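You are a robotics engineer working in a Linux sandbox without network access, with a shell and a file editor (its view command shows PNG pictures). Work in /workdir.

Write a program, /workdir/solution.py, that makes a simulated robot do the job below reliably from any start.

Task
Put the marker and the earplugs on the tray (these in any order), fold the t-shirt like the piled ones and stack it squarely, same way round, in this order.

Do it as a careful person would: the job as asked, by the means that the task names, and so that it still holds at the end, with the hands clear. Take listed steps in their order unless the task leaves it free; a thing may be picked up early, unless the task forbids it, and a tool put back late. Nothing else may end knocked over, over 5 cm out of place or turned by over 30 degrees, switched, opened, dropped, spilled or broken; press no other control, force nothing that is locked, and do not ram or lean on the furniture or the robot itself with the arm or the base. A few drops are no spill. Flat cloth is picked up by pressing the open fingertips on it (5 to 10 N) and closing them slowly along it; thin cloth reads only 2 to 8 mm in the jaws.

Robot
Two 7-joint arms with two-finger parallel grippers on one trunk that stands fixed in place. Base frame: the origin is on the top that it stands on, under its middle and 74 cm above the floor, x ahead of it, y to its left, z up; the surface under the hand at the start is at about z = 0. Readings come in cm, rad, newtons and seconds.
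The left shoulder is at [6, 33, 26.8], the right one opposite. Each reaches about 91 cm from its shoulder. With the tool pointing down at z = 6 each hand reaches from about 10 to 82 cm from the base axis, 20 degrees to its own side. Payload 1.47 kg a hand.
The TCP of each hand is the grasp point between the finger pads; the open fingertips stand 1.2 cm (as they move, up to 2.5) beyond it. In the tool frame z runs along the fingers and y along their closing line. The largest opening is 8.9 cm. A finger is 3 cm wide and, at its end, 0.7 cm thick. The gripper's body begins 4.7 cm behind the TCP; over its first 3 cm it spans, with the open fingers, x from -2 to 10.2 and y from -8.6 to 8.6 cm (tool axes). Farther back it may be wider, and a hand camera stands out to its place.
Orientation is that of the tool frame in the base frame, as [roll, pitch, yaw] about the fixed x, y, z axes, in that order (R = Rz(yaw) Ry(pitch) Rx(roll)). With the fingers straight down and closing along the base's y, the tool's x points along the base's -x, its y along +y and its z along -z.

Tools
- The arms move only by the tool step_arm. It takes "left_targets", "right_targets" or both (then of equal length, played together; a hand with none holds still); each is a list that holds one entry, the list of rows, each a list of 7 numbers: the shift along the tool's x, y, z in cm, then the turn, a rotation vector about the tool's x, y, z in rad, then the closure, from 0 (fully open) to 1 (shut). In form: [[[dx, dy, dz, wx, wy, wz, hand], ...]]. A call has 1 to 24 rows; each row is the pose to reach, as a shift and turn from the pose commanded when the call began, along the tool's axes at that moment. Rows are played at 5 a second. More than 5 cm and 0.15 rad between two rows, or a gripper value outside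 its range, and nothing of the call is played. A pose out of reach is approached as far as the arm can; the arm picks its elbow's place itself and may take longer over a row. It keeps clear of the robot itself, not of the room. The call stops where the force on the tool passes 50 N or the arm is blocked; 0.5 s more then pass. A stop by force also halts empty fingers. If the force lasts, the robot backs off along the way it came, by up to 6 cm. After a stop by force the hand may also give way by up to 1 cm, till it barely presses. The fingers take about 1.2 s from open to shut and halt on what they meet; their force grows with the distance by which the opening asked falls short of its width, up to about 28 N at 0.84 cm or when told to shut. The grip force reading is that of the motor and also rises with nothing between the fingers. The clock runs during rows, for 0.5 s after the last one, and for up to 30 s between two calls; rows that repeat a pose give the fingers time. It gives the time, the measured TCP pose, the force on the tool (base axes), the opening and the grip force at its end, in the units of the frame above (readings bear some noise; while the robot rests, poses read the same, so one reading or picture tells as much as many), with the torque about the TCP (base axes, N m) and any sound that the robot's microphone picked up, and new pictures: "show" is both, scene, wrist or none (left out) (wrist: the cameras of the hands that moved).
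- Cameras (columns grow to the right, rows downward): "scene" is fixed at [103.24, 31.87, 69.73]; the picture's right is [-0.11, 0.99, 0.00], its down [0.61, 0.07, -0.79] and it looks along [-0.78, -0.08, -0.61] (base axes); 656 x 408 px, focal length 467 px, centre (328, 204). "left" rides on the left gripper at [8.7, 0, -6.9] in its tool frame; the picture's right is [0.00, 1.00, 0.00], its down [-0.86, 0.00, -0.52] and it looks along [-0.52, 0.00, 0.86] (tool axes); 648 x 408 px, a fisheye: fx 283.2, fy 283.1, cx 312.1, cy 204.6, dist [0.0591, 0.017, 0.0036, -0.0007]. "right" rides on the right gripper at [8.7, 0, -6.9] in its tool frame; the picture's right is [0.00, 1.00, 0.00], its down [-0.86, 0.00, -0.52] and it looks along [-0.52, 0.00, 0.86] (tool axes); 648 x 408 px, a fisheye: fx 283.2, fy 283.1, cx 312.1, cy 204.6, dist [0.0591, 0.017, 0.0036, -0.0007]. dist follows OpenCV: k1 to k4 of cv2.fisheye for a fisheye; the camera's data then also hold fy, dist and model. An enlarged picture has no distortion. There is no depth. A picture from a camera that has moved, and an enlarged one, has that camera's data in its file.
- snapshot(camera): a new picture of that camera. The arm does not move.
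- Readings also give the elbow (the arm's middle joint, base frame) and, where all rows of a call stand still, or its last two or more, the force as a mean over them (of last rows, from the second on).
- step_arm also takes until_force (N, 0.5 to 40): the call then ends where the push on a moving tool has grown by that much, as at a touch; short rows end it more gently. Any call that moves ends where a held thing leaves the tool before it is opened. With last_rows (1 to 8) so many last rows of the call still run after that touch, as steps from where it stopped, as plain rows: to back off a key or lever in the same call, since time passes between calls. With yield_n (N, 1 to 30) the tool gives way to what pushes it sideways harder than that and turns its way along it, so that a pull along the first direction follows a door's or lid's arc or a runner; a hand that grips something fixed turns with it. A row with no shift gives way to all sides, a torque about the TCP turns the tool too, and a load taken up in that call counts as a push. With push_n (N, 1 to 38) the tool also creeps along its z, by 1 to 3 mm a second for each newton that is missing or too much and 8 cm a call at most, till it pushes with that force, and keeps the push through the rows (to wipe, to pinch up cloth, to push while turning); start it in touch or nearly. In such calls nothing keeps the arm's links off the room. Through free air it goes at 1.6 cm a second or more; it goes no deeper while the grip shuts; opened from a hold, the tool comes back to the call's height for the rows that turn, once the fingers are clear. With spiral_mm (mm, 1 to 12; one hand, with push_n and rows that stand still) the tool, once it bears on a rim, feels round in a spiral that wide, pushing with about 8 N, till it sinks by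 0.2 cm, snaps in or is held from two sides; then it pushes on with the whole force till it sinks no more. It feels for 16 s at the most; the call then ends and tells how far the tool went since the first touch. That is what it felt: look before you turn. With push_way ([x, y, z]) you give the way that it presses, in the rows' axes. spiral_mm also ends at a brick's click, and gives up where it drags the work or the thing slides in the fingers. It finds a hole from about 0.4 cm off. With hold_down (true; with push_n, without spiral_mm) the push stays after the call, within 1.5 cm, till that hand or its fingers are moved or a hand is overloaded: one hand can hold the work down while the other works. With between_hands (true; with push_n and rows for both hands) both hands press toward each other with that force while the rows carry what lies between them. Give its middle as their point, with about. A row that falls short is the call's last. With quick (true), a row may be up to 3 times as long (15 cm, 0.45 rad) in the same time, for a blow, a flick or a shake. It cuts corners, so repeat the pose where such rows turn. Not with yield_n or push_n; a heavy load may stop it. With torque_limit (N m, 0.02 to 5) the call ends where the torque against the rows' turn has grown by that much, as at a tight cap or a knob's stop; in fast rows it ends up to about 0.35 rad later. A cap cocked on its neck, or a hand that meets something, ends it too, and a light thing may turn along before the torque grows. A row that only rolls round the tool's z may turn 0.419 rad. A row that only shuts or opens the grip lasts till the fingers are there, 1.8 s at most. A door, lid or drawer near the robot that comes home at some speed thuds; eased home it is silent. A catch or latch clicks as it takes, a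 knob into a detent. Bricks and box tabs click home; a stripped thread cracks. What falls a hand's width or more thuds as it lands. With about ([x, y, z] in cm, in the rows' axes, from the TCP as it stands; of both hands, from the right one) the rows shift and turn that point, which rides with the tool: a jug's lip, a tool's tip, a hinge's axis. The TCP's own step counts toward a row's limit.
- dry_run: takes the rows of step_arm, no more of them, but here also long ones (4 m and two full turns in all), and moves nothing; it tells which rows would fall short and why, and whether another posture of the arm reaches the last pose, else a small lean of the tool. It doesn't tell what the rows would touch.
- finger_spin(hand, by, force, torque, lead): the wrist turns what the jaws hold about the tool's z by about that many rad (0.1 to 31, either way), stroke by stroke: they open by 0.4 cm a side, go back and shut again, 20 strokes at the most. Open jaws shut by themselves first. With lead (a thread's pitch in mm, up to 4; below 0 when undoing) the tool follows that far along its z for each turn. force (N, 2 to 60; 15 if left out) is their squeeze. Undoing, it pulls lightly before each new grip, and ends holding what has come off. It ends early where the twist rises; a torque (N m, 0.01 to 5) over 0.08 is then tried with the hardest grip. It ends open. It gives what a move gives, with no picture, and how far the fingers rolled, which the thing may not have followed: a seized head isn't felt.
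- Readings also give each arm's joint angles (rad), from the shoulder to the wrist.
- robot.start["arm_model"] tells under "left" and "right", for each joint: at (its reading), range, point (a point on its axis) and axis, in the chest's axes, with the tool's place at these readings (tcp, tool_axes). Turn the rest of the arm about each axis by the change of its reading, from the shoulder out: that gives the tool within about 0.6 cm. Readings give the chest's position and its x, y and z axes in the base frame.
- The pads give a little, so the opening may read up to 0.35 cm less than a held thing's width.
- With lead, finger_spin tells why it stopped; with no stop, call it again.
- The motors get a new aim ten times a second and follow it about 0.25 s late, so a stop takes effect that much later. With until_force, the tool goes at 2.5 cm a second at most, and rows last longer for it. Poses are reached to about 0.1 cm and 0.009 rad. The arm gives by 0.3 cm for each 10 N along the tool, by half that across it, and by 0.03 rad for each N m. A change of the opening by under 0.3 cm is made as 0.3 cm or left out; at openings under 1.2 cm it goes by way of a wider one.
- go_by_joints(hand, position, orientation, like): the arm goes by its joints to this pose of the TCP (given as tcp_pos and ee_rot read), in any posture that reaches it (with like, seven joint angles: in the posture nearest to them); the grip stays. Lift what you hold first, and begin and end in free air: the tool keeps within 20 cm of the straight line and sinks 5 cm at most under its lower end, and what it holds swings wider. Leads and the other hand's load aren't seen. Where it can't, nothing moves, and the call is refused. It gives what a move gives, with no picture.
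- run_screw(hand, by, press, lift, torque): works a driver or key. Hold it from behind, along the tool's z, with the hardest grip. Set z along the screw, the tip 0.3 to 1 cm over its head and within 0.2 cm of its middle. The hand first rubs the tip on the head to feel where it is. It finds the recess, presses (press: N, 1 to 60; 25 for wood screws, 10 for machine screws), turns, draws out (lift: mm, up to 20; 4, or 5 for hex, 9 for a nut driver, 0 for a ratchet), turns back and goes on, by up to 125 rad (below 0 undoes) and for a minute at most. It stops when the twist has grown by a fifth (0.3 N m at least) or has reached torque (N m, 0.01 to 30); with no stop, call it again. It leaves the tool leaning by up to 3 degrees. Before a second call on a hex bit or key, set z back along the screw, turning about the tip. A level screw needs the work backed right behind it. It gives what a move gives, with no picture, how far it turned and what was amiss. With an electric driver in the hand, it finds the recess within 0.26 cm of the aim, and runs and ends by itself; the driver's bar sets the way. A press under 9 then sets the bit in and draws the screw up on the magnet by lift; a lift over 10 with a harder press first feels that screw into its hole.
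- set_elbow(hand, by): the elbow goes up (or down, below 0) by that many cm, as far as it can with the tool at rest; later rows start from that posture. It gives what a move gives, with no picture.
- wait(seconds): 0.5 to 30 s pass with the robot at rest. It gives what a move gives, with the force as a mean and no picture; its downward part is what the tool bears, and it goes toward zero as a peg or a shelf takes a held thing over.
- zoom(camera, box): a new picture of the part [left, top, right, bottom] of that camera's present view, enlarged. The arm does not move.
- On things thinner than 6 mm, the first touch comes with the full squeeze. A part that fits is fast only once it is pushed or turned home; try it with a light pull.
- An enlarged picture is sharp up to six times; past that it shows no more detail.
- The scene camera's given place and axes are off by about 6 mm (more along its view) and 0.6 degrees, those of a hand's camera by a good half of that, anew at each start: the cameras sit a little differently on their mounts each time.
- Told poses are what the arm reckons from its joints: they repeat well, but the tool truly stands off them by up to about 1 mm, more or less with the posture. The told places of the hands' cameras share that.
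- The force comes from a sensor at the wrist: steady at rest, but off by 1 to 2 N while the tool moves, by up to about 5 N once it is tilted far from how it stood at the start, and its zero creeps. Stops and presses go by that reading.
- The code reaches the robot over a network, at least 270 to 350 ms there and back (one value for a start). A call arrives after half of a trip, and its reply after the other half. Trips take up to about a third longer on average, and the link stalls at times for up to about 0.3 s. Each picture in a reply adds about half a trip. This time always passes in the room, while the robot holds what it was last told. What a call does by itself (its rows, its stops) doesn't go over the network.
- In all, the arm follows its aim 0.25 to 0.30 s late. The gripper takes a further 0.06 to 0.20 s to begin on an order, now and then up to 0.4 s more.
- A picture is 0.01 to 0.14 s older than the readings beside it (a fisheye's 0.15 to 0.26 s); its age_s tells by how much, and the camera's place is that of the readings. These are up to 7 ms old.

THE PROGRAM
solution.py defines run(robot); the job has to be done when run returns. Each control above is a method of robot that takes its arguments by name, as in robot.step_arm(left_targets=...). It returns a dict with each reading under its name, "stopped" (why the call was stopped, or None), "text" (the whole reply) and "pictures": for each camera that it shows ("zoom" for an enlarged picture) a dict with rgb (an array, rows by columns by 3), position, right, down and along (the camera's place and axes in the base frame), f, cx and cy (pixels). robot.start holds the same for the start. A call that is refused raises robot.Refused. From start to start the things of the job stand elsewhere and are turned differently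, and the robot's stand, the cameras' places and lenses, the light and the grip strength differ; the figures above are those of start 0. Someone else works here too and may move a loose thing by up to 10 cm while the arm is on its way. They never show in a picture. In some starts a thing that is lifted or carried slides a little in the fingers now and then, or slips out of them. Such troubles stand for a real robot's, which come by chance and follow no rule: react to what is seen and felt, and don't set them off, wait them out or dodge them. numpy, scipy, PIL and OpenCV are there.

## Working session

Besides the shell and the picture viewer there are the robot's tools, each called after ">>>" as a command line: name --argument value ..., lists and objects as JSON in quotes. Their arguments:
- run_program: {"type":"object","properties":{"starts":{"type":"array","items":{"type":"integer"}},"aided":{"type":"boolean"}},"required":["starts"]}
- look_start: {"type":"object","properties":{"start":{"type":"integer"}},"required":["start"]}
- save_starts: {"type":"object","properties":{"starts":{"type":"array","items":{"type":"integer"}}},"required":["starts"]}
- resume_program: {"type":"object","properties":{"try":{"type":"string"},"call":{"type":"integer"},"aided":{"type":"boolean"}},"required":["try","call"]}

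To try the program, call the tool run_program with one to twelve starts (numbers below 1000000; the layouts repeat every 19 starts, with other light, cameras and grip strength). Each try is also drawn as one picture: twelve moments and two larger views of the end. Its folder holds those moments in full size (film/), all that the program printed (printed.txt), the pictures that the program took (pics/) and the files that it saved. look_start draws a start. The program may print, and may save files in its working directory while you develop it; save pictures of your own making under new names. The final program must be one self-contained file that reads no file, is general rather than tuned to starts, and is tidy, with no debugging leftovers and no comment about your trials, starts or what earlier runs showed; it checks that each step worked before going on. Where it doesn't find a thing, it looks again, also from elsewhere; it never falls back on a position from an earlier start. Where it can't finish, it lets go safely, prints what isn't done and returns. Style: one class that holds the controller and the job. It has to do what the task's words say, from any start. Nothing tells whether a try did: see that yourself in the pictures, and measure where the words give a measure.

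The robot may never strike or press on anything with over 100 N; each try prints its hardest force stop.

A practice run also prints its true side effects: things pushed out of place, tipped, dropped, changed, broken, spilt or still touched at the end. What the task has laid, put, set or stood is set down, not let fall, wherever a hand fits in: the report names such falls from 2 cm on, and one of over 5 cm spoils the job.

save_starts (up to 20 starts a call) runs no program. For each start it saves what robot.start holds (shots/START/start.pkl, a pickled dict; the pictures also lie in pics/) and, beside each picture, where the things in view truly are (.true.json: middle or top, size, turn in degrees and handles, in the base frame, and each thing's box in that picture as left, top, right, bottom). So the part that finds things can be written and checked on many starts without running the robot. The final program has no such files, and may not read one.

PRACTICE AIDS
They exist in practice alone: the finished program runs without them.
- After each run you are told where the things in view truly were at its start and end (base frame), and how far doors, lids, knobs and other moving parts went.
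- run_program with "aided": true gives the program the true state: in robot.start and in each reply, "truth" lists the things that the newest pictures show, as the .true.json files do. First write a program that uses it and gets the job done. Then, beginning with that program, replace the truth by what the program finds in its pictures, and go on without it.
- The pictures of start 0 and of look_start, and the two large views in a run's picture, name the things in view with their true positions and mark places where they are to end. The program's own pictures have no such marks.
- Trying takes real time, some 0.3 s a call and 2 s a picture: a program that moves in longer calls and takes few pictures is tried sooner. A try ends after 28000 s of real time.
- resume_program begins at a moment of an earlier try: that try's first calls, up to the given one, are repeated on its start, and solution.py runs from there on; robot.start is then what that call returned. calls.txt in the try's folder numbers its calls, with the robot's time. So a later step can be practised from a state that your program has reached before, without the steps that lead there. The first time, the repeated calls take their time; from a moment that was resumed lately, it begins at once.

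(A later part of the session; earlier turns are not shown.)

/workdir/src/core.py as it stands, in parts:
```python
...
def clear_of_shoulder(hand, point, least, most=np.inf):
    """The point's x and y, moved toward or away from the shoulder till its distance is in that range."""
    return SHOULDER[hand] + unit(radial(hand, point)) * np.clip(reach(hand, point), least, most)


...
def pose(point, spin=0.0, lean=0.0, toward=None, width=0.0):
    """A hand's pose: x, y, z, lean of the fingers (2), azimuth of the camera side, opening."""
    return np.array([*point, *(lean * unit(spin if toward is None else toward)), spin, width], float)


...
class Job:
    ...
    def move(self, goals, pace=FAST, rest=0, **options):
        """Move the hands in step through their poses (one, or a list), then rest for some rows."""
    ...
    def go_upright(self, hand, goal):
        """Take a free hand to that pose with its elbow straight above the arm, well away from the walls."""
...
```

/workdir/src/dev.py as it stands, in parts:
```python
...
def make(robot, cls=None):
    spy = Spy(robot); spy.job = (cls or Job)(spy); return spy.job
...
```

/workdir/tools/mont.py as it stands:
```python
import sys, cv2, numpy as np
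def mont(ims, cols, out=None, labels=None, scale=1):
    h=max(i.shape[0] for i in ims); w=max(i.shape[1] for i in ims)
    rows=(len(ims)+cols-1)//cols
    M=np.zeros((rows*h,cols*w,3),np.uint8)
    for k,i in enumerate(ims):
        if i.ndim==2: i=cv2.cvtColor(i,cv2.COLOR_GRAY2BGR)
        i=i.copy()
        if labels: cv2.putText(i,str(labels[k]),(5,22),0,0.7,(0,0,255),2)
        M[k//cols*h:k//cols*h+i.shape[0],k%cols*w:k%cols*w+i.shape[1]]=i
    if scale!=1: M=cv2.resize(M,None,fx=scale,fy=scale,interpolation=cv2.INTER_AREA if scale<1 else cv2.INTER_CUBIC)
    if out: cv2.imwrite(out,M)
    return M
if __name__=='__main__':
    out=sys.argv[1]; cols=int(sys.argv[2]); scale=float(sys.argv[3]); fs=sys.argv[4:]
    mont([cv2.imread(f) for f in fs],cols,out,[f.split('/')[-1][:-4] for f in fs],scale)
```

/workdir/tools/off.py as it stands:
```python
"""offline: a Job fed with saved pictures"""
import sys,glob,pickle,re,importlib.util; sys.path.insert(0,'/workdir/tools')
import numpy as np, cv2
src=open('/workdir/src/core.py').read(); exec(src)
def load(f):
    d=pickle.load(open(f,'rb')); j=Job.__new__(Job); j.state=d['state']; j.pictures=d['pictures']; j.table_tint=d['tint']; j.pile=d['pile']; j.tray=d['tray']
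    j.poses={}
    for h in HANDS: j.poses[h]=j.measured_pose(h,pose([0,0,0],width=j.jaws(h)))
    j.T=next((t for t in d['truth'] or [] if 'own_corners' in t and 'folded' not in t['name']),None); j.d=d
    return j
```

View /workdir/view/a.png

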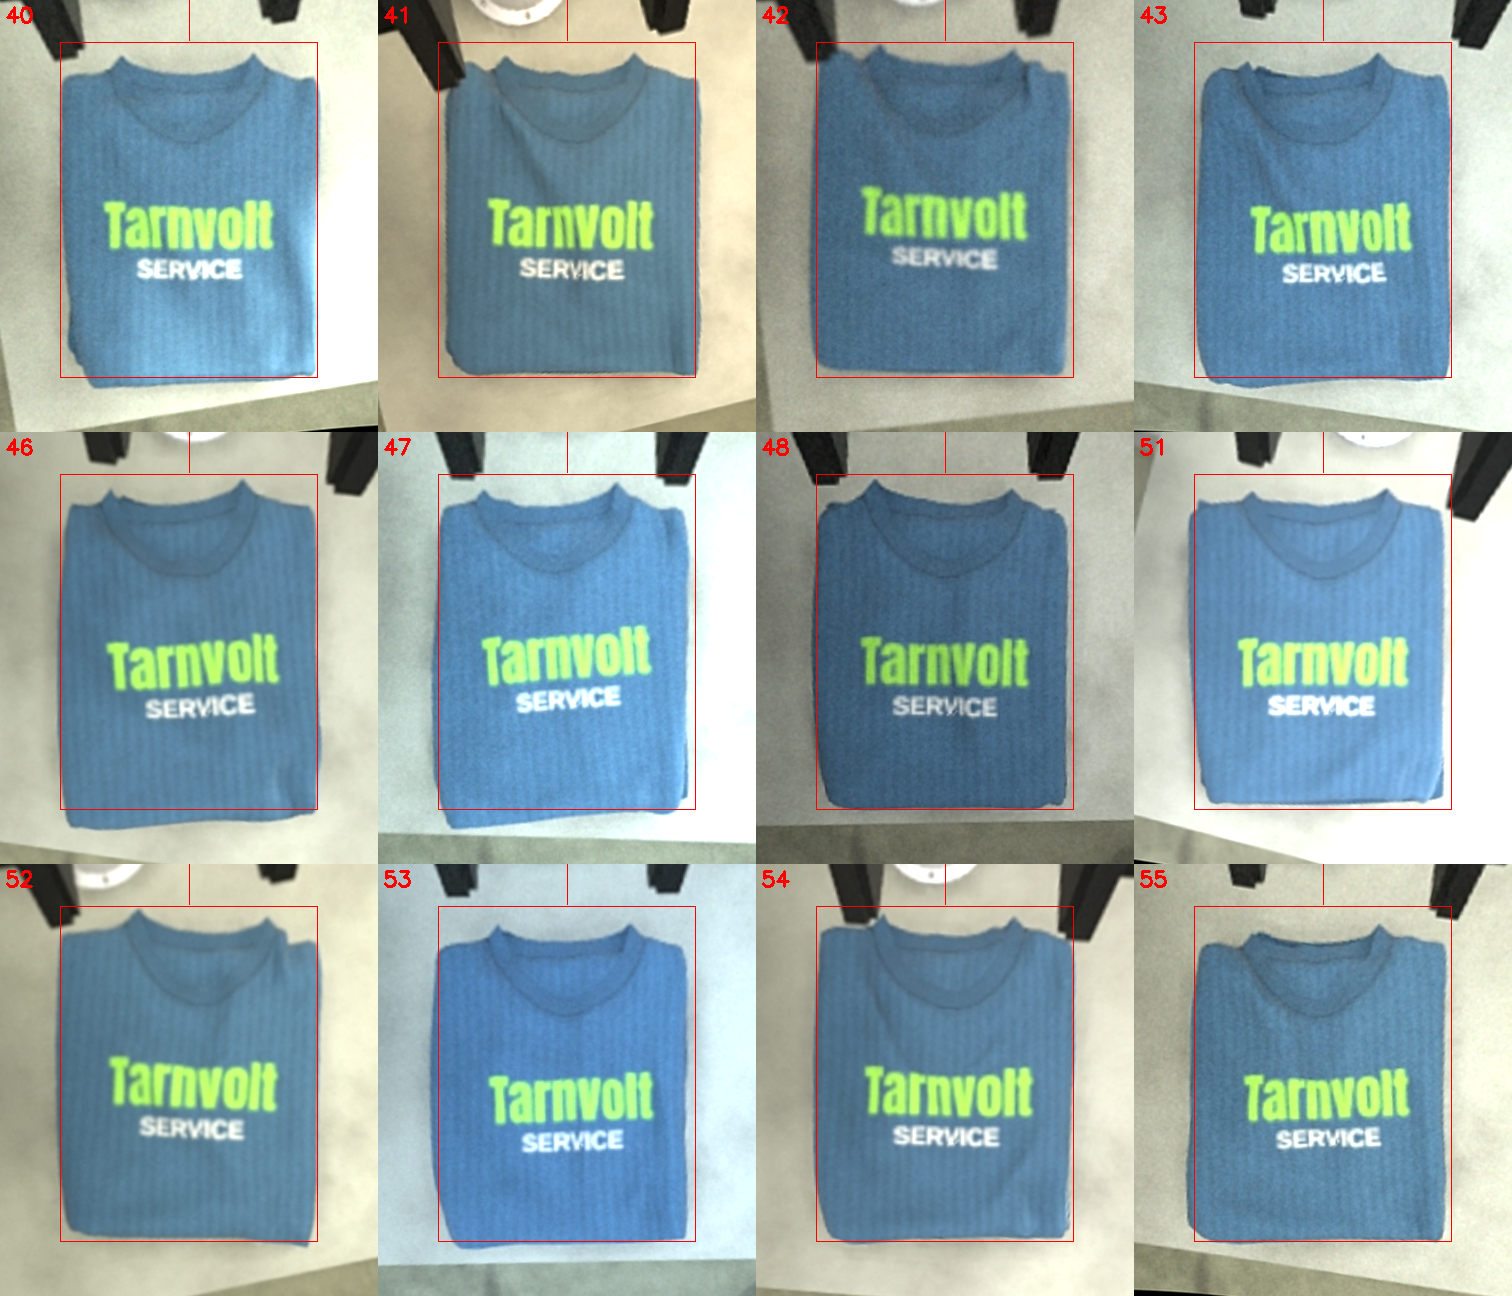

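```bash
cd /workdir && cat tools/slv.py | head -30; python3 tools/slv.py 017 51,46; grep -E "= corner|pinch_tip.pinch|take_lowest_tip (T|F)|match_sleeve|= spread|change_hold" runs/017_start51/log.txt | grep -v "3\.[78] w" | cut -c1-130
```

```text
import sys; sys.path.insert(0,'/workdir/tools')
from off import *
from mont import mont
import geo
ims=[];L=[]
for k in sys.argv[2].split(','):
  for f in sorted(glob.glob(f'/workdir/runs/{sys.argv[1]}_start{k}/*lay_slantwise.look.pkl')):
    j=load(f); shirt,letters=j.find_shirt(['right'])
    r=match_sleeve(shirt,j.free_to_pinch('left',MAP)|j.free_to_pinch('right',MAP))
    s=5; x0,y0=15,j.lane-40
    im=np.ascontiguousarray(geo.ortho(j.pictures['right'],0.5,x0,70,y0,y0+75,s)[:,:,::-1]); P=lambda p:(int((p[1]-y0)*s),int((p[0]-x0)*s))
    cv2.circle(im,P(r[1]),4,(0,0,255),1)
    if j.T:
        for c,nm in zip(j.T['own_corners']+[j.T['neck']],('h0','h1','s0','s1','N')):
            if c[2]<8: cv2.putText(im,nm,P(c),0,0.45,(0,255,255)); cv2.circle(im,P(c),2,(0,255,255),-1)
    ims.append(im[:274,:374]); L.append(f'{k} {r[0]:.2f} {r[3]} {letters.sum()*.04:.0f}')
mont(ims,4,'/workdir/view/a.png',L,1)
    = corner ([37.79, 25.13], -122.09)
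#34 t=74.5/265 pinch_tip.pinch  |L 38.0 25.1 2.9 w0.28 F 0.6 0.1 6.3 |R 48.1 -29.8 32.2 w3.99 F 0.0 0.4 0.1 
    = corner ([37.14, 25.75], 111.00)
    = corner ([38.11, 21.37], 109.66)
#47 t=114.2/939 pinch_tip.pinch  |L 33.0 42.1 59.8 w0.28 F -0.1 -0.5 -1.4 |R 38.1 21.6 4.2 w3.99 F 0.5 0.4 1.9 
#48 t=118.5/1026 pinch_tip.pinch  |L 33.0 42.1 59.8 w0.28 F -0.4 -0.5 -1.6 |R 38.3 21.5 3.6 w0.59 F 1.1 -0.6 8.7 
    = take_lowest_tip True
    = spread 62.67
    = corner ([32.51, -10.78], 111.12)
    = match_sleeve (1.72, [32.51, -10.78], 111.12, 1)
    = corner ([42.53, 19.02], 123.15)
#62 t=160.2/1769 pinch_tip.pinch  |L 33.1 41.9 62.0 w0.28 F -0.2 -0.5 -1.5 |R 42.6 19.0 3.9 w4.03 F 0.0 0.2 0.0 
#63 t=164.5/1842 pinch_tip.pinch  |L 33.1 41.9 62.0 w0.28 F 0.1 -0.4 -1.5 |R 42.9 19.3 2.8 w0.35 F 0.1 0.4 8.6 
    = take_lowest_tip True
    = spread 72.89
    = corner ([36.86, 28.3], -119.69)
    = match_sleeve (1.53, [36.86, 28.3], -119.69, -1)
    = corner ([37.88, -4.94], 176.89)
#70 t=186.6/2253 change_hold.carry  |L 32.0 32.0 11.9 w0.28 F 0.1 -0.4 0.3 |R 47.9 -30.1 32.1 w3.95 F -0.3 0.2 -0.1 
#71 t=188.5/2289 change_hold.let_go  |L 32.0 32.0 12.0 w3.95 F 0.2 -0.2 0.2 |R 47.9 -30.1 32.1 w3.95 F -0.2 0.3 -0.2 
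#72 t=190.8/2299 change_hold.let_go  |L 39.9 31.7 23.9 w3.95 F 0.2 -0.3 0.1 |R 47.9 -30.1 32.1 w3.95 F -0.1 0.2 -0.1 
#76 t=201.6/2424 pinch_tip.pinch  |L 37.9 -5.2 3.0 w0.38 F 0.6 -0.7 6.9 |R 47.9 -30.1 32.1 w3.95 F 0.0 0.3 -0.2 
    = corner ([29.05, 33.25], 102.51)
    = corner ([29.32, 31.67], 99.92)
    = corner ([36.18, 20.57], 108.25)
#94 t=256.7/3142 pinch_tip.pinch  |L 33.1 42.0 48.0 w0.32 F 0.1 -0.3 -0.8 |R 36.1 20.6 3.9 w3.95 F -0.1 0.0 -0.1 
#95 t=261.6/3199 pinch_tip.pinch  |L 33.1 42.0 48.0 w0.32 F 0.1 -0.1 -0.9 |R 36.4 20.9 3.0 w0.38 F 0.0 -0.6 8.6 
    = take_lowest_tip True
    = spread 54.29
    = corner ([51.39, 0.23], 119.54)
    = match_sleeve (1.34, [51.39, 0.23], 119.54, 1)
    = corner ([38.4, 34.72], 110.94)
    = corner ([37.76, 33.56], 93.20)
    = corner ([40.62, 20.19], 108.35)
#120 t=342.2/3820 pinch_tip.pinch  |L 33.1 41.9 48.0 w0.32 F -0.1 -0.3 -0.6 |R 40.8 20.4 3.0 w0.8 F 0.5 0.3 8.7 
    = take_lowest_tip True
    = spread 54.66
    = corner ([28.1, -0.95], 58.41)
    = match_sleeve (1.29, [28.1, -0.95], 58.41, -1)
    = corner ([42.14, 16.6], 173.67)
#127 t=362.5/4011 change_hold.carry  |L 31.9 32.1 12.1 w0.28 F -0.3 -0.2 -0.2 |R 48.0 -30.1 32.0 w3.95 F 0.0 0.3 -0.2 
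#128 t=364.4/4027 change_hold.let_go  |L 32.0 32.1 12.2 w3.99 F -0.1 -0.3 0.0 |R 48.0 -30.1 32.0 w3.95 F 0.0 0.1 -0.2 
#129 t=366.8/4036 change_hold.let_go  |L 39.9 31.8 24.0 w3.99 F -0.3 -0.5 0.3 |R 48.0 -30.1 32.0 w3.95 F -0.1 0.2 -0.2 
#133 t=376.8/4084 pinch_tip.pinch  |L 42.3 16.5 2.8 w0.45 F 0.1 0.6 7.5 |R 48.0 -30.1 32.0 w3.95 F 0.0 0.1 -0.3 
    = corner ([26.17, 68.35], 127.17)
    = corner ([25.04, 62.09], 79.34)
    = corner ([30.14, 43.5], 87.11)
    = take_lowest_tip False
    = corner ([48.24, 4.73], 146.76)
#158 t=451.6/4508 pinch_tip.pinch  |L 48.4 4.5 3.1 w0.53 F 0.4 0.1 8.1 |R 48.0 -29.9 32.1 w3.95 F 0.1 0.7 -0.3 
    = corner ([32.76, 32.26], 76.82)
    = corner ([33.07, 27.11], 82.69)
    = corner ([37.96, 15.12], 84.70)
#177 t=512.9/4927 pinch_tip.pinch  |L 33.0 41.9 47.9 w0.35 F -0.1 -0.2 -0.9 |R 38.2 15.3 2.8 w0.38 F -0.5 0.5 8.6 
    = take_lowest_tip True
    = spread 58.43
    = corner ([47.34, 25.65], 163.38)
    = match_sleeve (1.42, [47.34, 25.65], 163.38, 1)
    = corner ([32.59, 30.91], 94.26)
    = corner ([32.86, 26.13], 76.76)
    = corner ([41.49, 15.01], 84.49)
#202 t=597.1/5499 pinch_tip.pinch  |L 33.1 41.9 48.1 w0.28 F -0.3 -0.1 -0.7 |R 41.6 15.3 2.9 w0.59 F 1.1 0.6 7.8 
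    = take_lowest_tip True
    = spread 59.78
    = corner ([49.32, 24.7], 163.99)
    = match_sleeve (1.14, [49.32, 24.7], 163.99, 1)
    = corner ([48.39, 21.16], 166.73)
#209 t=616.7/5683 change_hold.carry  |L 32.1 32.3 12.1 w0.28 F -0.2 0.1 0.3 |R 48.0 -29.9 32.0 w3.99 F 0.0 0.5 -0.7 
#210 t=618.5/5692 change_hold.let_go  |L 32.1 32.2 12.2 w3.95 F -0.4 -0.2 0.1 |R 48.0 -29.9 32.0 w3.99 F -0.1 0.6 -0.8 
#211 t=620.0/5696 change_hold.let_go  |L 40.1 31.9 24.1 w3.95 F -0.4 -0.5 0.1 |R 48.0 -29.9 32.0 w3.99 F -0.2 0.6 -0.8 
#215 t=630.5/5741 pinch_tip.pinch  |L 48.7 21.1 2.7 w0.35 F -0.7 0.3 7.7 |R 48.0 -29.9 32.0 w3.99 F -0.1 0.6 -0.6 
    = corner ([33.42, 35.63], -75.29)
#224 t=650.6/5847 pinch_tip.pinch  |L 33.5 35.7 3.9 w3.95 F -0.6 -0.4 0.3 |R 48.0 -29.8 32.1 w3.99 F 0.2 0.6 -0.7 
#225 t=659.5/5956 pinch_tip.pinch  |L 33.6 35.7 3.0 w0.28 F 0.1 -0.4 6.6 |R 48.0 -29.8 32.1 w3.99 F 0.2 0.5 -0.5 
    = corner ([31.6, 14.31], 87.02)
#234 t=687.3/6180 pinch_tip.pinch  |L 33.1 41.9 61.8 w0.24 F -0.8 -0.6 -1.4 |R 31.8 14.6 2.9 w0.53 F 0.4 1.3 8.1 
    = take_lowest_tip True
    = spread 73.58
    = corner ([56.02, 12.91], -166.64)
    = match_sleeve (0.72, [56.02, 12.91], -166.64, -1)
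#241 t=707.6/6374 change_hold.carry  |L 32.0 32.1 11.9 w0.24 F -1.1 -0.7 -0.1 |R 47.9 -30.2 32.1 w3.99 F 0.0 0.6 -0.8 
#242 t=710.3/6400 change_hold.let_go  |L 32.0 32.1 12.0 w4.03 F -0.9 -0.5 0.1 |R 47.9 -30.1 32.1 w3.99 F 0.1 0.5 -0.5 
#243 t=711.9/6402 change_hold.let_go  |L 40.0 31.8 24.0 w4.03 F -1.0 -0.9 0.3 |R 47.9 -30.1 32.1 w3.99 F 0.3 0.7 -0.7 
#246 t=717.4/6414 pinch_tip.pinch  |L 56.1 12.9 3.9 w4.03 F -0.9 -0.7 -0.2 |R 47.9 -30.1 32.1 w3.99 F 0.2 0.6 -0.6 
#247 t=721.9/6453 pinch_tip.pinch  |L 56.3 12.9 2.8 w0.35 F -1.1 0.7 7.9 |R 47.9 -30.1 32.1 w3.99 F 0.3 0.5 -0.7 
    = corner ([34.79, 20.53], 82.03)
#256 t=753.3/6720 pinch_tip.pinch  |L 33.1 42.1 62.0 w0.32 F -1.4 -0.7 -1.4 |R 34.9 20.8 3.0 w0.45 F -0.7 0.1 8.9 
    = take_lowest_tip True
    = spread 70.75
    = corner ([52.87, 1.92], 138.96)
    = match_sleeve (0.62, [52.87, 1.92], 138.96, 1)
#263 t=773.7/6865 change_hold.carry  |L 32.1 32.1 11.9 w0.32 F -0.4 -1.0 -0.1 |R 48.1 -30.2 32.1 w3.95 F 0.1 0.6 -0.6 
#264 t=775.7/6882 change_hold.let_go  |L 32.1 32.2 12.1 w3.99 F -0.6 -0.4 0.3 |R 48.1 -30.2 32.1 w3.95 F 0.1 0.6 -0.6 
#265 t=778.1/6888 change_hold.let_go  |L 40.0 31.8 24.0 w3.99 F -0.7 -0.5 0.4 |R 48.1 -30.2 32.1 w3.95 F 0.1 0.6 -0.6 
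#268 t=784.1/6893 pinch_tip.pinch  |L 52.9 1.7 4.0 w4.03 F -0.4 -0.7 0.8 |R 48.1 -30.2 32.1 w3.95 F -0.1 0.5 -0.4 
#269 t=792.8/6965 pinch_tip.pinch  |L 53.0 1.6 2.9 w0.24 F -1.9 -1.2 8.7 |R 48.1 -30.2 32.1 w3.95 F -0.2 0.5 -0.4 
    = corner ([40.03, 22.93], 110.32)
#277 t=815.2/7108 pinch_tip.pinch  |L 33.2 41.9 61.8 w0.24 F -0.8 -0.4 -1.2 |R 40.0 22.9 3.9 w3.95 F 0.2 0.5 -0.4 
#278 t=819.9/7137 pinch_tip.pinch  |L 33.2 41.9 61.8 w0.24 F -0.9 -0.7 -1.1 |R 40.2 23.2 2.7 w0.32 F -0.8 0.1 8.5 
    = take_lowest_tip True
    = spread 72.22
    = corner ([52.3, -0.54], 133.08)
    = match_sleeve (0.63, [52.3, -0.54], 133.08, 1)
#288 t=846.8/7313 pinch_tip.pinch  |L 34.0 42.9 28.0 w0.24 F -0.5 -0.5 0.1 |R 52.5 -0.4 2.9 w0.35 F -1.1 0.1 8.7 
    = spread 64.79
```

View /workdir/view/a.png

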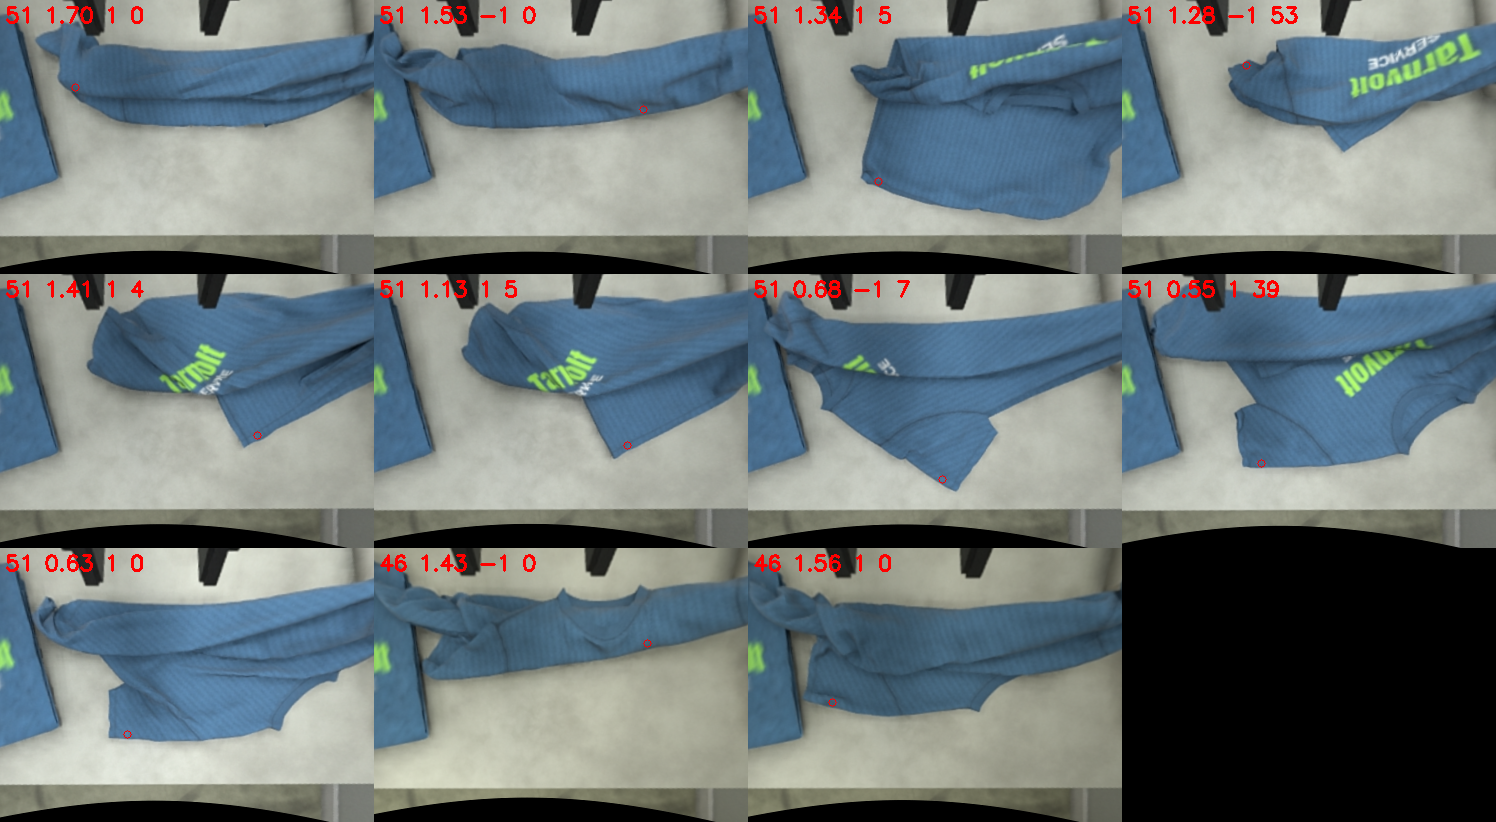

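```bash
cd /workdir && grep -B6 -A3 "ELBOW left" runs/017_start46/log.txt | cut -c1-170; grep -c "ELBOW left" runs/017_start*/log.txt; grep -h TEXT runs/017_start*/log.txt | cut -c1-160 | sort | uniq -c | sort -rn | head -20; grep -h "^#" runs/017_start*/log.txt | grep -E "stopped|block" | grep -vE "stretch|set_on_tray" | cut -c1-220; for k in 40 41 42 43 46 47 48 52 53 54 55; do grep -m1 -A12 "take_any_tip.look" runs/017_start$k/log.txt | grep -m1 "= corner" | tr '\n' ' '; grep -E "take_lowest_tip.look" -A2 runs/017_start$k/log.txt | grep "= corner" | tr '\n' ' '; echo $k; done
```

```text
#26 t=54.6/111 look.go_upright go_by_joints |L 40.2 32.5 41.0 w2.84 F 0.1 -0.1 0.3 |R 20.4 5.7 41.0 w4.0 F 0.1 -0.5 0.4 
#27 t=55.8/112 look.go_upright  |L 40.2 32.5 41.0 w2.84 F 0.1 0.0 0.1 |R 20.4 5.6 41.0 w4.0 F 0.3 0.1 0.3 
    = find_shirt (<8748>, <0>)
#28 t=58.7/117 take_sleeves.take_any_tip  |L 40.2 32.5 41.0 w2.84 F 0.1 0.1 0.3 |R 47.9 -30.0 32.2 w4.0 F 0.5 0.1 0.3 
    = corner ([21.09, 8.91], 62.60)
#29 t=61.2/121 pinch.go_upright go_by_joints |L 24.2 9.4 21.8 w2.84 F -0.3 -0.2 0.1 |R 47.9 -30.0 32.2 w4.0 F 0.3 0.0 0.2 stopped (left hand): the arm was blocked (upper 
    ELBOW left [-12.51, 31.5, 50.1]
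#30 t=62.5/124 pinch.go_upright  |L 23.5 9.4 20.9 w3.96 F -0.3 -0.4 -0.1 |R 47.9 -29.9 32.2 w4.0 F 0.0 -0.5 0.2 stopped in row 1 (left hand): the arm was blocked (upper a
    ELBOW left [-12.41, 32.09, 50.2]
#31 t=63.8/132 pinch_tip.pinch  |L 21.1 8.9 3.8 w3.96 F -0.8 -0.4 -0.1 |R 47.9 -29.9 32.2 w4.0 F 0.2 -0.6 0.1 
#32 t=72.8/370 pinch_tip.pinch  |L 21.3 8.6 2.8 w0.36 F -0.7 -0.5 8.7 |R 47.9 -30.0 32.2 w4.0 F 0.3 -0.3 0.2 
    = pinch True
runs/017_start40/log.txt:0
runs/017_start41/log.txt:0
runs/017_start42/log.txt:0
runs/017_start43/log.txt:0
runs/017_start46/log.txt:2
runs/017_start47/log.txt:2
runs/017_start48/log.txt:0
runs/017_start51/log.txt:0
runs/017_start52/log.txt:0
runs/017_start53/log.txt:0
runs/017_start54/log.txt:0
runs/017_start55/log.txt:0
#86 t=202.6/2142 pinch.go_upright go_by_joints |L 34.8 13.8 20.9 w3.97 F 0.1 0.2 -0.2 |R 36.0 5.7 42.8 w3.92 F -0.9 -3.8 -0.8 stopped (left hand): the arm was blocked; the commanded pose is now the measured
#29 t=61.2/121 pinch.go_upright go_by_joints |L 24.2 9.4 21.8 w2.84 F -0.3 -0.2 0.1 |R 47.9 -30.0 32.2 w4.0 F 0.3 0.0 0.2 stopped (left hand): the arm was blocked (upper arm on something outside); the c
#30 t=62.5/124 pinch.go_upright  |L 23.5 9.4 20.9 w3.96 F -0.3 -0.4 -0.1 |R 47.9 -29.9 32.2 w4.0 F 0.0 -0.5 0.2 stopped in row 1 (left hand): the arm was blocked (upper arm on something outsid
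#31 t=64.6/125 pinch.go_upright go_by_joints |L 22.3 9.0 20.3 w2.93 F -0.6 0.0 0.1 |R 48.1 -29.9 32.1 w4.01 F 0.1 -0.3 0.6 stopped (left hand): the arm was blocked (upper arm on something outside); the c
    = corner ([20.99, 9.46], 62.21)     = corner ([44.39, 23.17], 107.65)     = corner ([36.02, 19.72], 86.97) 40
    = corner ([37.55, 20.64], -119.02)     = corner ([34.66, 25.33], 97.76)     = corner ([41.59, 24.42], 123.46)     = corner ([43.66, 15.04], 124.57) 41
    = corner ([21.37, 9.69], 57.49)     = corner ([33.09, 17.14], 84.14) 42
    = corner ([38.16, 25.21], -121.21)     = corner ([32.14, 15.13], 93.36) 43
    = corner ([21.09, 8.91], 62.60)     = corner ([43.29, 26.25], 125.51)     = corner ([43.92, 21.02], 123.26)     = corner ([45.97, 16.01], 118.85) 46
    = corner ([21.41, 8.83], 60.39)     = corner ([32.82, 14.74], 98.78) 47
    = corner ([38.55, 24.84], -120.18)     = corner ([31.15, 11.82], 104.65) 48
    = corner ([21.24, 9.19], 58.46)     = corner ([31.34, 18.1], 96.42) 52
    = corner ([37.23, 24.62], -124.90)     = corner ([30.4, 14.11], 87.00) 53
    = corner ([38.16, 25.01], -121.93)     = corner ([32.57, 11.07], 98.92) 54
    = corner ([21.31, 9.18], 58.57)     = corner ([33.71, 16.86], 112.40) 55
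```

```bash
cd /workdir && grep -l "arm was blocked" runs/01[467]_start*/log.txt; sed -n 26,33p runs/017_start46/calls.txt | cut -c1-700; echo; grep -n "go_by_joints" runs/017_start40/calls.txt | head -3 | cut -c1-600; cat tools/fake.py | head -80; cat tools/check.py
```

```text
runs/014_start15/log.txt
runs/014_start2/log.txt
runs/014_start9/log.txt
runs/016_start19/log.txt
runs/016_start27/log.txt
runs/016_start30/log.txt
runs/016_start33/log.txt
runs/016_start37/log.txt
runs/017_start42/log.txt
runs/017_start46/log.txt
runs/017_start47/log.txt
26 54.6 s go_by_joints
27 55.8 s step_arm
28 58.7 s step_arm
29 61.2 s go_by_joints
30 62.5 s step_arm
31 63.8 s step_arm
32 72.8 s step_arm
33 77.2 s step_arm

26:26 54.6 s go_by_joints
29:29 62.4 s go_by_joints
43:43 105.9 s go_by_joints
"""kinematic stand-in for the robot, to check motions offline"""
import numpy as np, pickle, sys
sys.path.insert(0,'/workdir/tools')
from kin import *
def segd(a,b,c,d):
    t=np.linspace(0,1,8)[:,None]; A=a+(b-a)*t; B=c+(d-c)*t
    return np.linalg.norm(A[:,None]-B[None],axis=2).min()
class Fake:
    class Refused(Exception): pass
    def __init__(s,k=0,verbose=True):
        s.start=pickle.load(open(f'/workdir/shots/{k}/start.pkl','rb')); s.v=verbose
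        s.arm={h:Arm(s.start['arm_model'][h]) for h in ('left','right')}
        s.j={h:s.arm[h].at.copy() for h in s.arm}; s.g={h:0 for h in s.arm}; s.t=0; s.n=0; s.truth=[]
        s.cmd={h:s.arm[h].fk(s.j[h])[:2] for h in s.arm}
    def links(s,h):
        c,C,P,A=s.arm[h].fk(s.j[h]); z=C[:,2]; x=C[:,0]
        return [(P[1],P[3],6.5),(P[3],P[5],5.5),(P[5],c-z*26,5),(c-z*26,c-z*9,4.8),(c-z*8+x*8,c-z*8+x*8,2.5),(c-z*6,c+z*1.5,1.8),(P[1]-[0,0,26],P[1],6)]
    def reply(s):
        r={'t':s.t,'stopped':None,'text':'','pictures':s.start['pictures'],'truth':s.truth}
        for h in s.arm:
            c,C,P,A=s.arm[h].fk(s.j[h])
            r.update({h+'_tcp_pos':c.round(2).tolist(),h+'_ee_rot':Rot.from_matrix(C).as_euler('xyz').tolist(),h+'_ft_force':[0,0,0],h+'_gripper_width':round(max(0.4,8.9*(1-s.g[h])),2),h+'_joint angles':s.j[h].tolist(),h+'_elbow':P[3].tolist(),h+'_grasp_force':0})
        return r
    def step_arm(s,left_targets=None,right_targets=None,quick=False,**kw):
        T={h:np.array(t[0]) for h,t in (('left',left_targets),('right',right_targets)) if t is not None}
        n=len(next(iter(T.values()))); assert n<=24; s.n+=1; W={}
        def warn(k,v,i): 
            if k not in W or v<W[k][0]: W[k]=(round(float(v),2),i+1)
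        base=dict(s.cmd)
        for i in range(n):
            for h,t in T.items():
                p=base[h][0]+base[h][1]@t[i,:3]; R=base[h][1]@Rot.from_rotvec(t[i,3:6]).as_matrix()
                d=np.linalg.norm(p-s.cmd[h][0]); rv=Rot.from_matrix(s.cmd[h][1].T@R).as_rotvec(); f=3 if quick else 1
                assert d<=5*f and np.linalg.norm(rv)<=0.15*f,(d,rv)
                for u in (0.5,1):
                    s.j[h],e=s.arm[h].ik(s.j[h],s.cmd[h][0]+(p-s.cmd[h][0])*u,s.cmd[h][1]@Rot.from_rotvec(rv*u).as_matrix())
                s.cmd[h]=(p,R); s.g[h]=t[i,6]
                if e>0.3: warn(h+' short',-e,i)
                m=np.minimum(s.j[h]-s.arm[h].rng[:,0],s.arm[h].rng[:,1]-s.j[h])
                if m.min()<0.15: warn(f'{h} lim{m.argmin()+1}',m.min(),i)
                L=s.links(h); el=L[1][0]
                if el[0]<-9: warn(h+' wall',el[0],i)
                if h=='right' and el[0]<0 and el[1]<-44: warn('shelf',el[1],i)
                lo=min(min(a[2],b[2])-r for a,b,r in L[1:5] if min(a[0],b[0])<70) if any(min(a[0],b[0])<70 for a,b,r in L[1:5]) else 9
                if lo<1: warn(h+' table',lo,i)
                pole=min(segd(a,b,np.array([0,0,0.]),np.array([0,0,90.]))-r-3 for a,b,r in L[:6])
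                if pole<2: warn(h+' pole',pole,i)
                own=min(segd(a,b,*L[6][:2])-r-6 for a,b,r in L[2:6])
                if own<2: warn(h+' own',own,i)
            gap=min(segd(a,b,c,d)-r-q for a,b,r in s.links('left') for c,d,q in s.links('right'))
            if gap<3: warn('arms',gap,i)
        s.t+=n*0.2+0.85
        if W and s.v: print('  !! call',s.n,W)
        return s.reply()
    def set_elbow(s,hand,by):
        a=s.arm[hand]; q=s.j[hand]; z0=a.fk(q)[2][3][2]; s.n+=1
        for _ in range(120):
            c,C,P,A=a.fk(q); J=np.vstack([np.cross(A,c-P).T/100,A.T*0.3]); n=np.linalg.svd(J)[2][-1]*0.03
            if a.fk(q+n)[2][3][2]<a.fk(q-n)[2][3][2]: n=-n
            q2,e=a.ik(q+n,*s.cmd[hand])
            if e>0.1 or a.fk(q2)[2][3][2]<=P[3][2] or P[3][2]-z0>by: break
            q=q2
        s.j[hand]=q; s.t+=2
        return s.reply()
    def go_by_joints(s,hand,position,orientation,like):
        R=Rot.from_euler('xyz',orientation).as_matrix(); s.cmd[hand]=(np.array(position),R); s.n+=1
        s.j[hand],e=s.arm[hand].ik(np.array(like),*s.cmd[hand],it=100); s.t+=3; assert e<0.3
        return s.reply()
    def snapshot(s,camera): s.t+=0.5; return s.reply()
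    def zoom(s,**k): return s.reply()
import sys,os,json; sys.path.insert(0,'/workdir/tools')
from fake import *
os.makedirs('/tmp/w',exist_ok=True)
src=open('/workdir/solution.py').read()
for k in map(int,sys.argv[1:]):
    r=Fake(k); r.start['truth']=sum([json.load(open(f'/workdir/shots/{k}/pics/000_{c}.true.json'))['things'] for c in ('scene','left','right')],[])
    r.truth=[{'name':'blue t-shirt','own_corners':[[40,8,5],[45,12,35],[45,8,90],[48,8,22]],'neck':[45,8,50],'lies_open':0,'centre':[40,10,3]}]
    os.chdir('/tmp/w'); g={}; exec(src,g); print('start',k); g['run'](r); print('  time',round(r.t,1),'calls',r.n)
    os.system(f'cp log.txt log{k}.txt')
```

```bash
cd /workdir && grep -H -B1 "arm was blocked" runs/01[467]_start*/log.txt | grep -v "^--" | sed 's/runs\///; s/log.txt.//' | cut -c1-230 | grep -vE "= find_shirt"; cat tools/kin.py; python3 - <<'EOF'
import pickle
s=pickle.load(open('/workdir/shots/0/start.pkl','rb'))
print(s['arm_model']['left'])
EOF
```

```text
014_start15/    = find_half_fold ([40.5, 1.99], 0.13, 35.85)
014_start15/#80 t=200.6/1798 pinch.go_upright go_by_joints |L 34.1 14.0 20.4 w3.99 F 0.3 0.0 0.4 |R 36.0 5.9 43.0 w3.96 F 0.2 -0.3 1.0 stopped (left hand): the arm was blocked; the commanded pose is now the measured
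014_start2/    = corner ([21.17, 8.33], 60.95)
014_start2/#36 t=72.8/346 pinch.go_upright go_by_joints |L 23.3 8.6 20.8 w2.96 F 0.1 0.1 -0.2 |R 48.0 -29.9 32.2 w4.0 F -0.4 0.3 -0.3 stopped (left hand): the arm was blocked; the commanded pose is now the measured
014_start2/    ELBOW left [-12.31, 31.99, 50.19]
014_start2/#37 t=74.0/347 pinch.go_upright  |L 23.0 8.7 20.5 w3.96 F -0.2 0.0 0.0 |R 48.0 -29.9 32.2 w4.0 F -0.2 0.3 -0.3 stopped in row 1 (left hand): the arm was blocked; the commanded pose is now the
014_start9/    = corner ([21.54, 8.79], 59.82)
014_start9/#31 t=63.9/111 pinch.go_upright go_by_joints |L 21.8 8.8 19.3 w2.96 F -0.3 -0.2 -0.4 |R 48.1 -29.8 32.0 w3.97 F 0.0 -0.2 -0.1 stopped (left hand): the arm was blocked (upper arm on something outside); the c
016_start19/    = corner ([21.41, 9.23], 61.52)
016_start19/#36 t=75.8/109 pinch.go_upright go_by_joints |L 23.8 9.5 21.7 w2.96 F 0.1 -0.3 0.4 |R 47.9 -29.9 32.0 w4.0 F -0.1 -0.3 0.0 stopped (left hand): the arm was blocked (upper arm on something outside); the c
016_start19/    ELBOW left [-12.3, 32.48, 50.32]
016_start19/#37 t=78.6/112 pinch.go_upright  |L 21.6 9.3 18.9 w3.96 F 0.2 -0.2 0.1 |R 47.9 -29.9 32.0 w4.0 F -0.1 -0.4 0.0 stopped in row 1 (left hand): the arm was blocked (upper arm on something outsid
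016_start27/    = corner ([21.13, 9.03], 61.79)
016_start27/#31 t=61.8/89 pinch.go_upright go_by_joints |L 22.9 9.0 22.1 w2.93 F -0.2 -0.3 0.3 |R 48.0 -30.0 32.1 w4.05 F 0.1 -0.1 0.0 stopped (left hand): the arm was blocked (upper arm on something outside); the c
016_start30/    = corner ([21.25, 8.95], 61.19)
016_start30/#31 t=66.0/94 pinch.go_upright go_by_joints |L 22.2 8.9 20.5 w2.92 F 0.1 -0.1 0.3 |R 48.0 -30.0 31.9 w4.0 F -0.4 0.1 -0.2 stopped (left hand): the arm was blocked (upper arm on something outside); the c
016_start33/    = corner ([21.22, 8.82], 60.80)
016_start33/#29 t=59.5/83 pinch.go_upright go_by_joints |L 24.3 9.4 21.6 w2.92 F -0.2 0.0 0.0 |R 48.0 -29.8 31.9 w4.0 F 0.0 0.3 0.3 stopped (left hand): the arm was blocked; the commanded pose is now the measured
016_start33/    ELBOW left [-12.49, 31.2, 50.1]
016_start33/#30 t=60.6/84 pinch.go_upright  |L 23.8 9.3 20.9 w4.05 F 0.0 0.2 0.1 |R 48.0 -29.9 31.9 w4.0 F 0.0 0.4 0.4 stopped in row 1 (left hand): the arm was blocked (upper arm on something outsid
016_start37/    ELBOW left [-12.61, 14.4, 40.69]
016_start37/#102 t=266.9/3043 pinch_tip.pinch  |L 27.9 27.4 19.1 w4.03 F -0.3 -0.4 -0.5 |R 48.0 -30.1 31.9 w3.97 F 0.0 -0.1 0.7 stopped in row 1 (left hand): the arm was blocked; the commanded pose is now the
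016_start37/    ELBOW left [-12.39, 14.01, 40.49]
016_start37/#113 t=291.4/3078 pinch_tip.pinch  |L 27.9 27.8 19.1 w4.0 F -0.5 -0.5 -0.2 |R 48.0 -30.0 31.9 w3.97 F 0.4 0.0 0.6 stopped in row 1 (left hand): the arm was blocked (upper arm on something outsid
017_start42/    = find_half_fold ([39.14, 1.41], -0.75, 35.65)
017_start42/#86 t=202.6/2142 pinch.go_upright go_by_joints |L 34.8 13.8 20.9 w3.97 F 0.1 0.2 -0.2 |R 36.0 5.7 42.8 w3.92 F -0.9 -3.8 -0.8 stopped (left hand): the arm was blocked; the commanded pose is now the measured
017_start46/    = corner ([21.09, 8.91], 62.60)
017_start46/#29 t=61.2/121 pinch.go_upright go_by_joints |L 24.2 9.4 21.8 w2.84 F -0.3 -0.2 0.1 |R 47.9 -30.0 32.2 w4.0 F 0.3 0.0 0.2 stopped (left hand): the arm was blocked (upper arm on something outside); the c
017_start46/    ELBOW left [-12.51, 31.5, 50.1]
017_start46/#30 t=62.5/124 pinch.go_upright  |L 23.5 9.4 20.9 w3.96 F -0.3 -0.4 -0.1 |R 47.9 -29.9 32.2 w4.0 F 0.0 -0.5 0.2 stopped in row 1 (left hand): the arm was blocked (upper arm on something outsid
017_start47/    = corner ([21.41, 8.83], 60.39)
017_start47/#31 t=64.6/125 pinch.go_upright go_by_joints |L 22.3 9.0 20.3 w2.93 F -0.6 0.0 0.1 |R 48.1 -29.9 32.1 w4.01 F 0.1 -0.3 0.6 stopped (left hand): the arm was blocked (upper arm on something outside); the c
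import numpy as np, pickle
from scipy.spatial.transform import Rotation as Rot
def rod(a,t):
    K=np.array([[0,-a[2],a[1]],[a[2],0,-a[0]],[-a[1],a[0],0]]); return np.eye(3)+np.sin(t)*K+(1-np.cos(t))*K@K
class Arm:
    def __init__(s,m):
        s.at=np.array(m['at']); s.rng=np.array(m['range']); s.P=np.array(m['point'])+[0,0,26.8]
        s.A=np.array(m['axis']); s.A/=np.linalg.norm(s.A,axis=1)[:,None]
        s.tcp=np.array(m['tcp'])+[0,0,26.8]; s.R=Rot.from_matrix(np.array(m['tool_axes']).T).as_matrix()
    def fk(s,q):
        R=np.eye(3); t=np.zeros(3); P=[];A=[]
        for i in range(7):
            P.append(R@s.P[i]+t); A.append(R@s.A[i])
            r=rod(s.A[i],q[i]-s.at[i]); t=R@(s.P[i]-r@s.P[i])+t; R=R@r
        return R@s.tcp+t,R@s.R,np.array(P),np.array(A)
    def ik(s,q,p,R,w=np.ones(7),pull=0,q0=None,it=30):
        q=q.copy()
        for _ in range(it):
            c,C,P,A=s.fk(q)
            e=np.r_[(p-c)/100,Rot.from_matrix(R@C.T).as_rotvec()*0.3]
            if np.linalg.norm(e)<2e-4: break
            J=np.vstack([np.cross(A,c-P).T/100,A.T*0.3])
            ww=w.copy()
            for _ in range(3):
                dq=ww*(J.T@np.linalg.solve((J*ww)@J.T+1e-4*np.eye(6),e))
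                hit=((q+dq<s.rng[:,0])|(q+dq>s.rng[:,1]))&(ww>0)
                if not hit.any(): break
                ww[hit]=0
            q=np.clip(q+dq*min(1,0.2/max(1e-9,np.abs(dq).max())),s.rng[:,0],s.rng[:,1])
        return q,np.linalg.norm(e)*100
{'at': [-0.68295, -0.34819, 0.22794, 1.97973, 0.07749, 1.50151, 2.66721], 'range': [[-3.05433, 3.05433], [-2.02458, 2.05949], [-3.05433, 3.05433], [-0.05236, 3.15905], [-3.05433, 3.05433], [-1.65806, 3.10669], [-3.05433, 3.05433]], 'point': [[6.0, 33.0, 0.0], [6.0, 33.0, 0.0], [-1.76, 26.69, 27.54], [2.72, 28.8, 29.29], [33.88, 44.1, 34.64], [33.88, 44.1, 34.64], [40.64, 47.56, 24.94]], 'axis': [[0.0, 0.0, -1.0], [-0.6311, 0.7757, 0.0], [0.2647, 0.2154, -0.94], [-0.45, 0.8897, 0.0771], [-0.8878, -0.455, 0.0688], [-0.4561, 0.8899, 0.0], [-0.0004, -0.0002, 1.0]], 'slides': [False, False, False, False, False, False, False], 'tcp': [40.65, 47.57, 9.97], 'tool_axes': [[-1.0, 0.0008, -0.0004], [0.0008, 1.0, 0.0002], [0.0004, 0.0002, -1.0]]}
```

```bash
cd /workdir && cat > src/var.py <<'EOF'

def run(robot):
    j = make(robot); j.pile = (np.array([37.4, -29.1]), 8.); j.tray = (np.array([42.6, 55.7]), 0.)
    def say(n): print(n, np.round(j.state['left_tcp_pos'], 1).tolist(), np.round(j.state['left_joint angles'], 2).tolist(), np.round(j.state['left_elbow'], 1).tolist(), (j.state['stopped'] or '')[:60])
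    home = pose([41, 30, 41], 0, 10, width=4.0)
    for p, spin in (((21.1, 8.9), -117.4), ((21.1, 8.9), -58), ((28, 16), -100), ((28.2, 14.2), 0), ((33, 33), 80), ((33, 33), -80), ((17, 6), -130)):
        for R in (36,):
            j.go_upright('left', home); say(f'--- {p} {spin} {R}')
            j.go_upright('left', pose([*clear_of_shoulder('left', p, R), 22], spin, width=4.0)); say('stage')
            j.move({'left': pose([*p, 19], spin, width=4.0)}); say('above')
            j.move({'left': pose([*p, 15.5], spin, width=4.0)}); say('lower')
            j.move({'left': pose([*clear_of_shoulder('left', p, 36), 25], spin, width=4.0)}); say('out')
EOF
cat src/core.py src/dev.py src/var.py > solution.py
```

```text
(no output)
```

>>> resume_program --try "017_start46" --call 28

```text
start 46: the program ran to its end; ended at 139 s after 49 calls; force stops 0; side effects: none; picture: runs/018_start46/film.png
truly, at the start (base frame, cm): marker middle [46.9, 2.0, 0.8], turned 143.0 degrees; tray middle [42.6, 56.2, 1.4], turned -2.0 degrees; earplugs middle [52.9, 24.1, 1.0], turned 34.0 degrees; blue t-shirt middle [28.9, 18.5, 4.1], its own corners (two of the hem, then the upper outer ends) [[19.4, 17.2, 0.9], [29.7, 20.7, 0.1], [20.3, 7.8, 0.8], [21.3, 24.9, 0.1]], the middle of its top edge [39.5, 15.0, 0.4], 12% lying open; washing basket middle [13.6, 58.7, 4.5], turned 167.0 degrees
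truly, at the end (base frame, cm): marker middle [43.1, 57.5, 1.2], turned 178.0 degrees; tray middle [42.6, 55.7, 1.4], turned -2.0 degrees; earplugs middle [42.8, 53.1, 1.4], turned -2.0 degrees; blue t-shirt middle [28.9, 18.5, 4.1], its own corners (two of the hem, then the upper outer ends) [[19.4, 17.2, 0.9], [29.7, 20.7, 0.1], [20.3, 7.8, 0.8], [21.3, 24.9, 0.1]], the middle of its top edge [39.5, 15.0, 0.4], 12% lying open; folded work shirt middle [36.9, -29.5, 2.9], turned 99.0 degrees; folded work shirt middle [35.5, -31.0, 0.9], turned 96.0 degrees
.05, 0.01] [-0.7, 44.1, 53.6] 
lower [21.2, 8.9, 15.5] [1.02, -0.56, -0.0, 2.78, -0.01, 0.93, 0.01] [0.1, 42.6, 54.4] 
out [25.1, 2.5, 25.1] [1.0, -0.39, 0.01, 2.36, -0.0, 1.17, 0.0] [2.6, 38.2, 55.9] 
--- (28, 16) -100 36 [41.0, 30.0, 41.0] [0.3, -0.54, -0.14, 2.06, -0.1, 1.45, 0.18] [-4.0, 36.9, 54.6] 
stage [34.5, 11.0, 22.0] [0.86, -0.37, -0.19, 2.43, -0.08, 1.08, -1.02] [3.0, 38.0, 56.0] 
above [28.0, 16.0, 19.0] [0.83, -0.66, -0.16, 2.72, -0.11, 1.07, -0.99] [-2.8, 43.9, 53.1] 
lower [28.0, 16.0, 15.5] [0.83, -0.6, -0.18, 2.79, -0.11, 0.95, -0.99] [-1.7, 42.7, 53.9] 
out [34.5, 11.1, 25.0] [0.85, -0.39, -0.18, 2.36, -0.07, 1.18, -1.03] [2.5, 38.4, 55.9] 
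--- (28.2, 14.2) 0 36 [41.0, 30.0, 41.0] [0.32, -0.55, -0.15, 2.06, -0.11, 1.45, 0.19] [-3.9, 37.2, 54.6] 
stage [33.4, 9.8, 22.0] [0.54, -0.37, 0.15, 2.43, 0.06, 1.08, 0.64] [0.7, 35.2, 56.0] 
above [28.2, 14.1, 19.0] [0.55, -0.6, 0.14, 2.69, 0.09, 1.05, 0.62] [-4.8, 38.8, 53.9] 
lower [28.2, 14.1, 15.5] [0.55, -0.54, 0.16, 2.75, 0.1, 0.93, 0.62] [-3.4, 37.8, 54.6] 
out [33.5, 9.7, 25.0] [0.52, -0.39, 0.16, 2.36, 0.07, 1.17, 0.64] [0.1, 35.4, 55.9] 
--- (33, 33) 80 36 [40.9, 30.0, 40.9] [0.32, -0.55, -0.15, 2.07, -0.12, 1.44, 0.19] [-4.2, 37.2, 54.5] 
stage [42.0, 33.0, 22.1] [-0.25, -0.37, 0.23, 2.42, 0.09, 1.08, 1.31] [0.6, 30.4, 56.0] 
above [33.0, 33.0, 19.1] [-0.21, -0.7, 0.19, 2.74, 0.14, 1.09, 1.27] [-8.5, 28.9, 52.5] 
lower [33.0, 33.1, 15.6] [-0.21, -0.65, 0.21, 2.81, 0.15, 0.97, 1.27] [-7.0, 29.1, 53.3] 
out [42.0, 32.9, 25.1] [-0.26, -0.39, 0.22, 2.35, 0.09, 1.18, 1.31] [-0.0, 30.2, 55.8] 
--- (33, 33) -80 36 [40.9, 30.0, 41.0] [0.3, -0.55, -0.14, 2.06, -0.1, 1.45, 0.18] [-4.1, 36.9, 54.5] 
stage [42.0, 33.0, 22.0] [0.3, -0.38, -0.28, 2.42, -0.11, 1.08, -1.3] [0.6, 36.2, 55.9] 
above [33.0, 33.0, 18.9] [0.25, -0.71, -0.23, 2.75, -0.17, 1.09, -1.25] [-8.5, 37.9, 52.3] 
lower [32.9, 32.9, 15.5] [0.25, -0.65, -0.25, 2.81, -0.18, 0.97, -1.25] [-7.0, 37.6, 53.2] 
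out [42.0, 33.0, 25.0] [0.3, -0.4, -0.27, 2.36, -0.11, 1.17, -1.3] [-0.1, 36.4, 55.7] 
--- (17, 6) -130 36 [41.0, 30.0, 41.0] [0.3, -0.55, -0.13, 2.06, -0.1, 1.45, 0.18] [-4.0, 36.8, 54.6] 
stage [19.6, -0.3, 22.0] [1.15, -0.36, 0.03, 2.43, 0.01, 1.07, -1.1] [3.6, 37.9, 56.1] 
above [17.2, 6.0, 19.0] [1.15, -0.59, 0.03, 2.69, 0.02, 1.05, -1.11] [0.9, 43.9, 54.0] 
lower [17.2, 6.0, 15.5] [1.14, -0.53, 0.04, 2.75, 0.02, 0.92, -1.11] [1.5, 42.4, 54.7] 
out [19.7, -0.3, 25.1] [1.13, -0.39, 0.04, 2.36, 0.02, 1.17, -1.1] [3.2, 38.5, 55.9]
```

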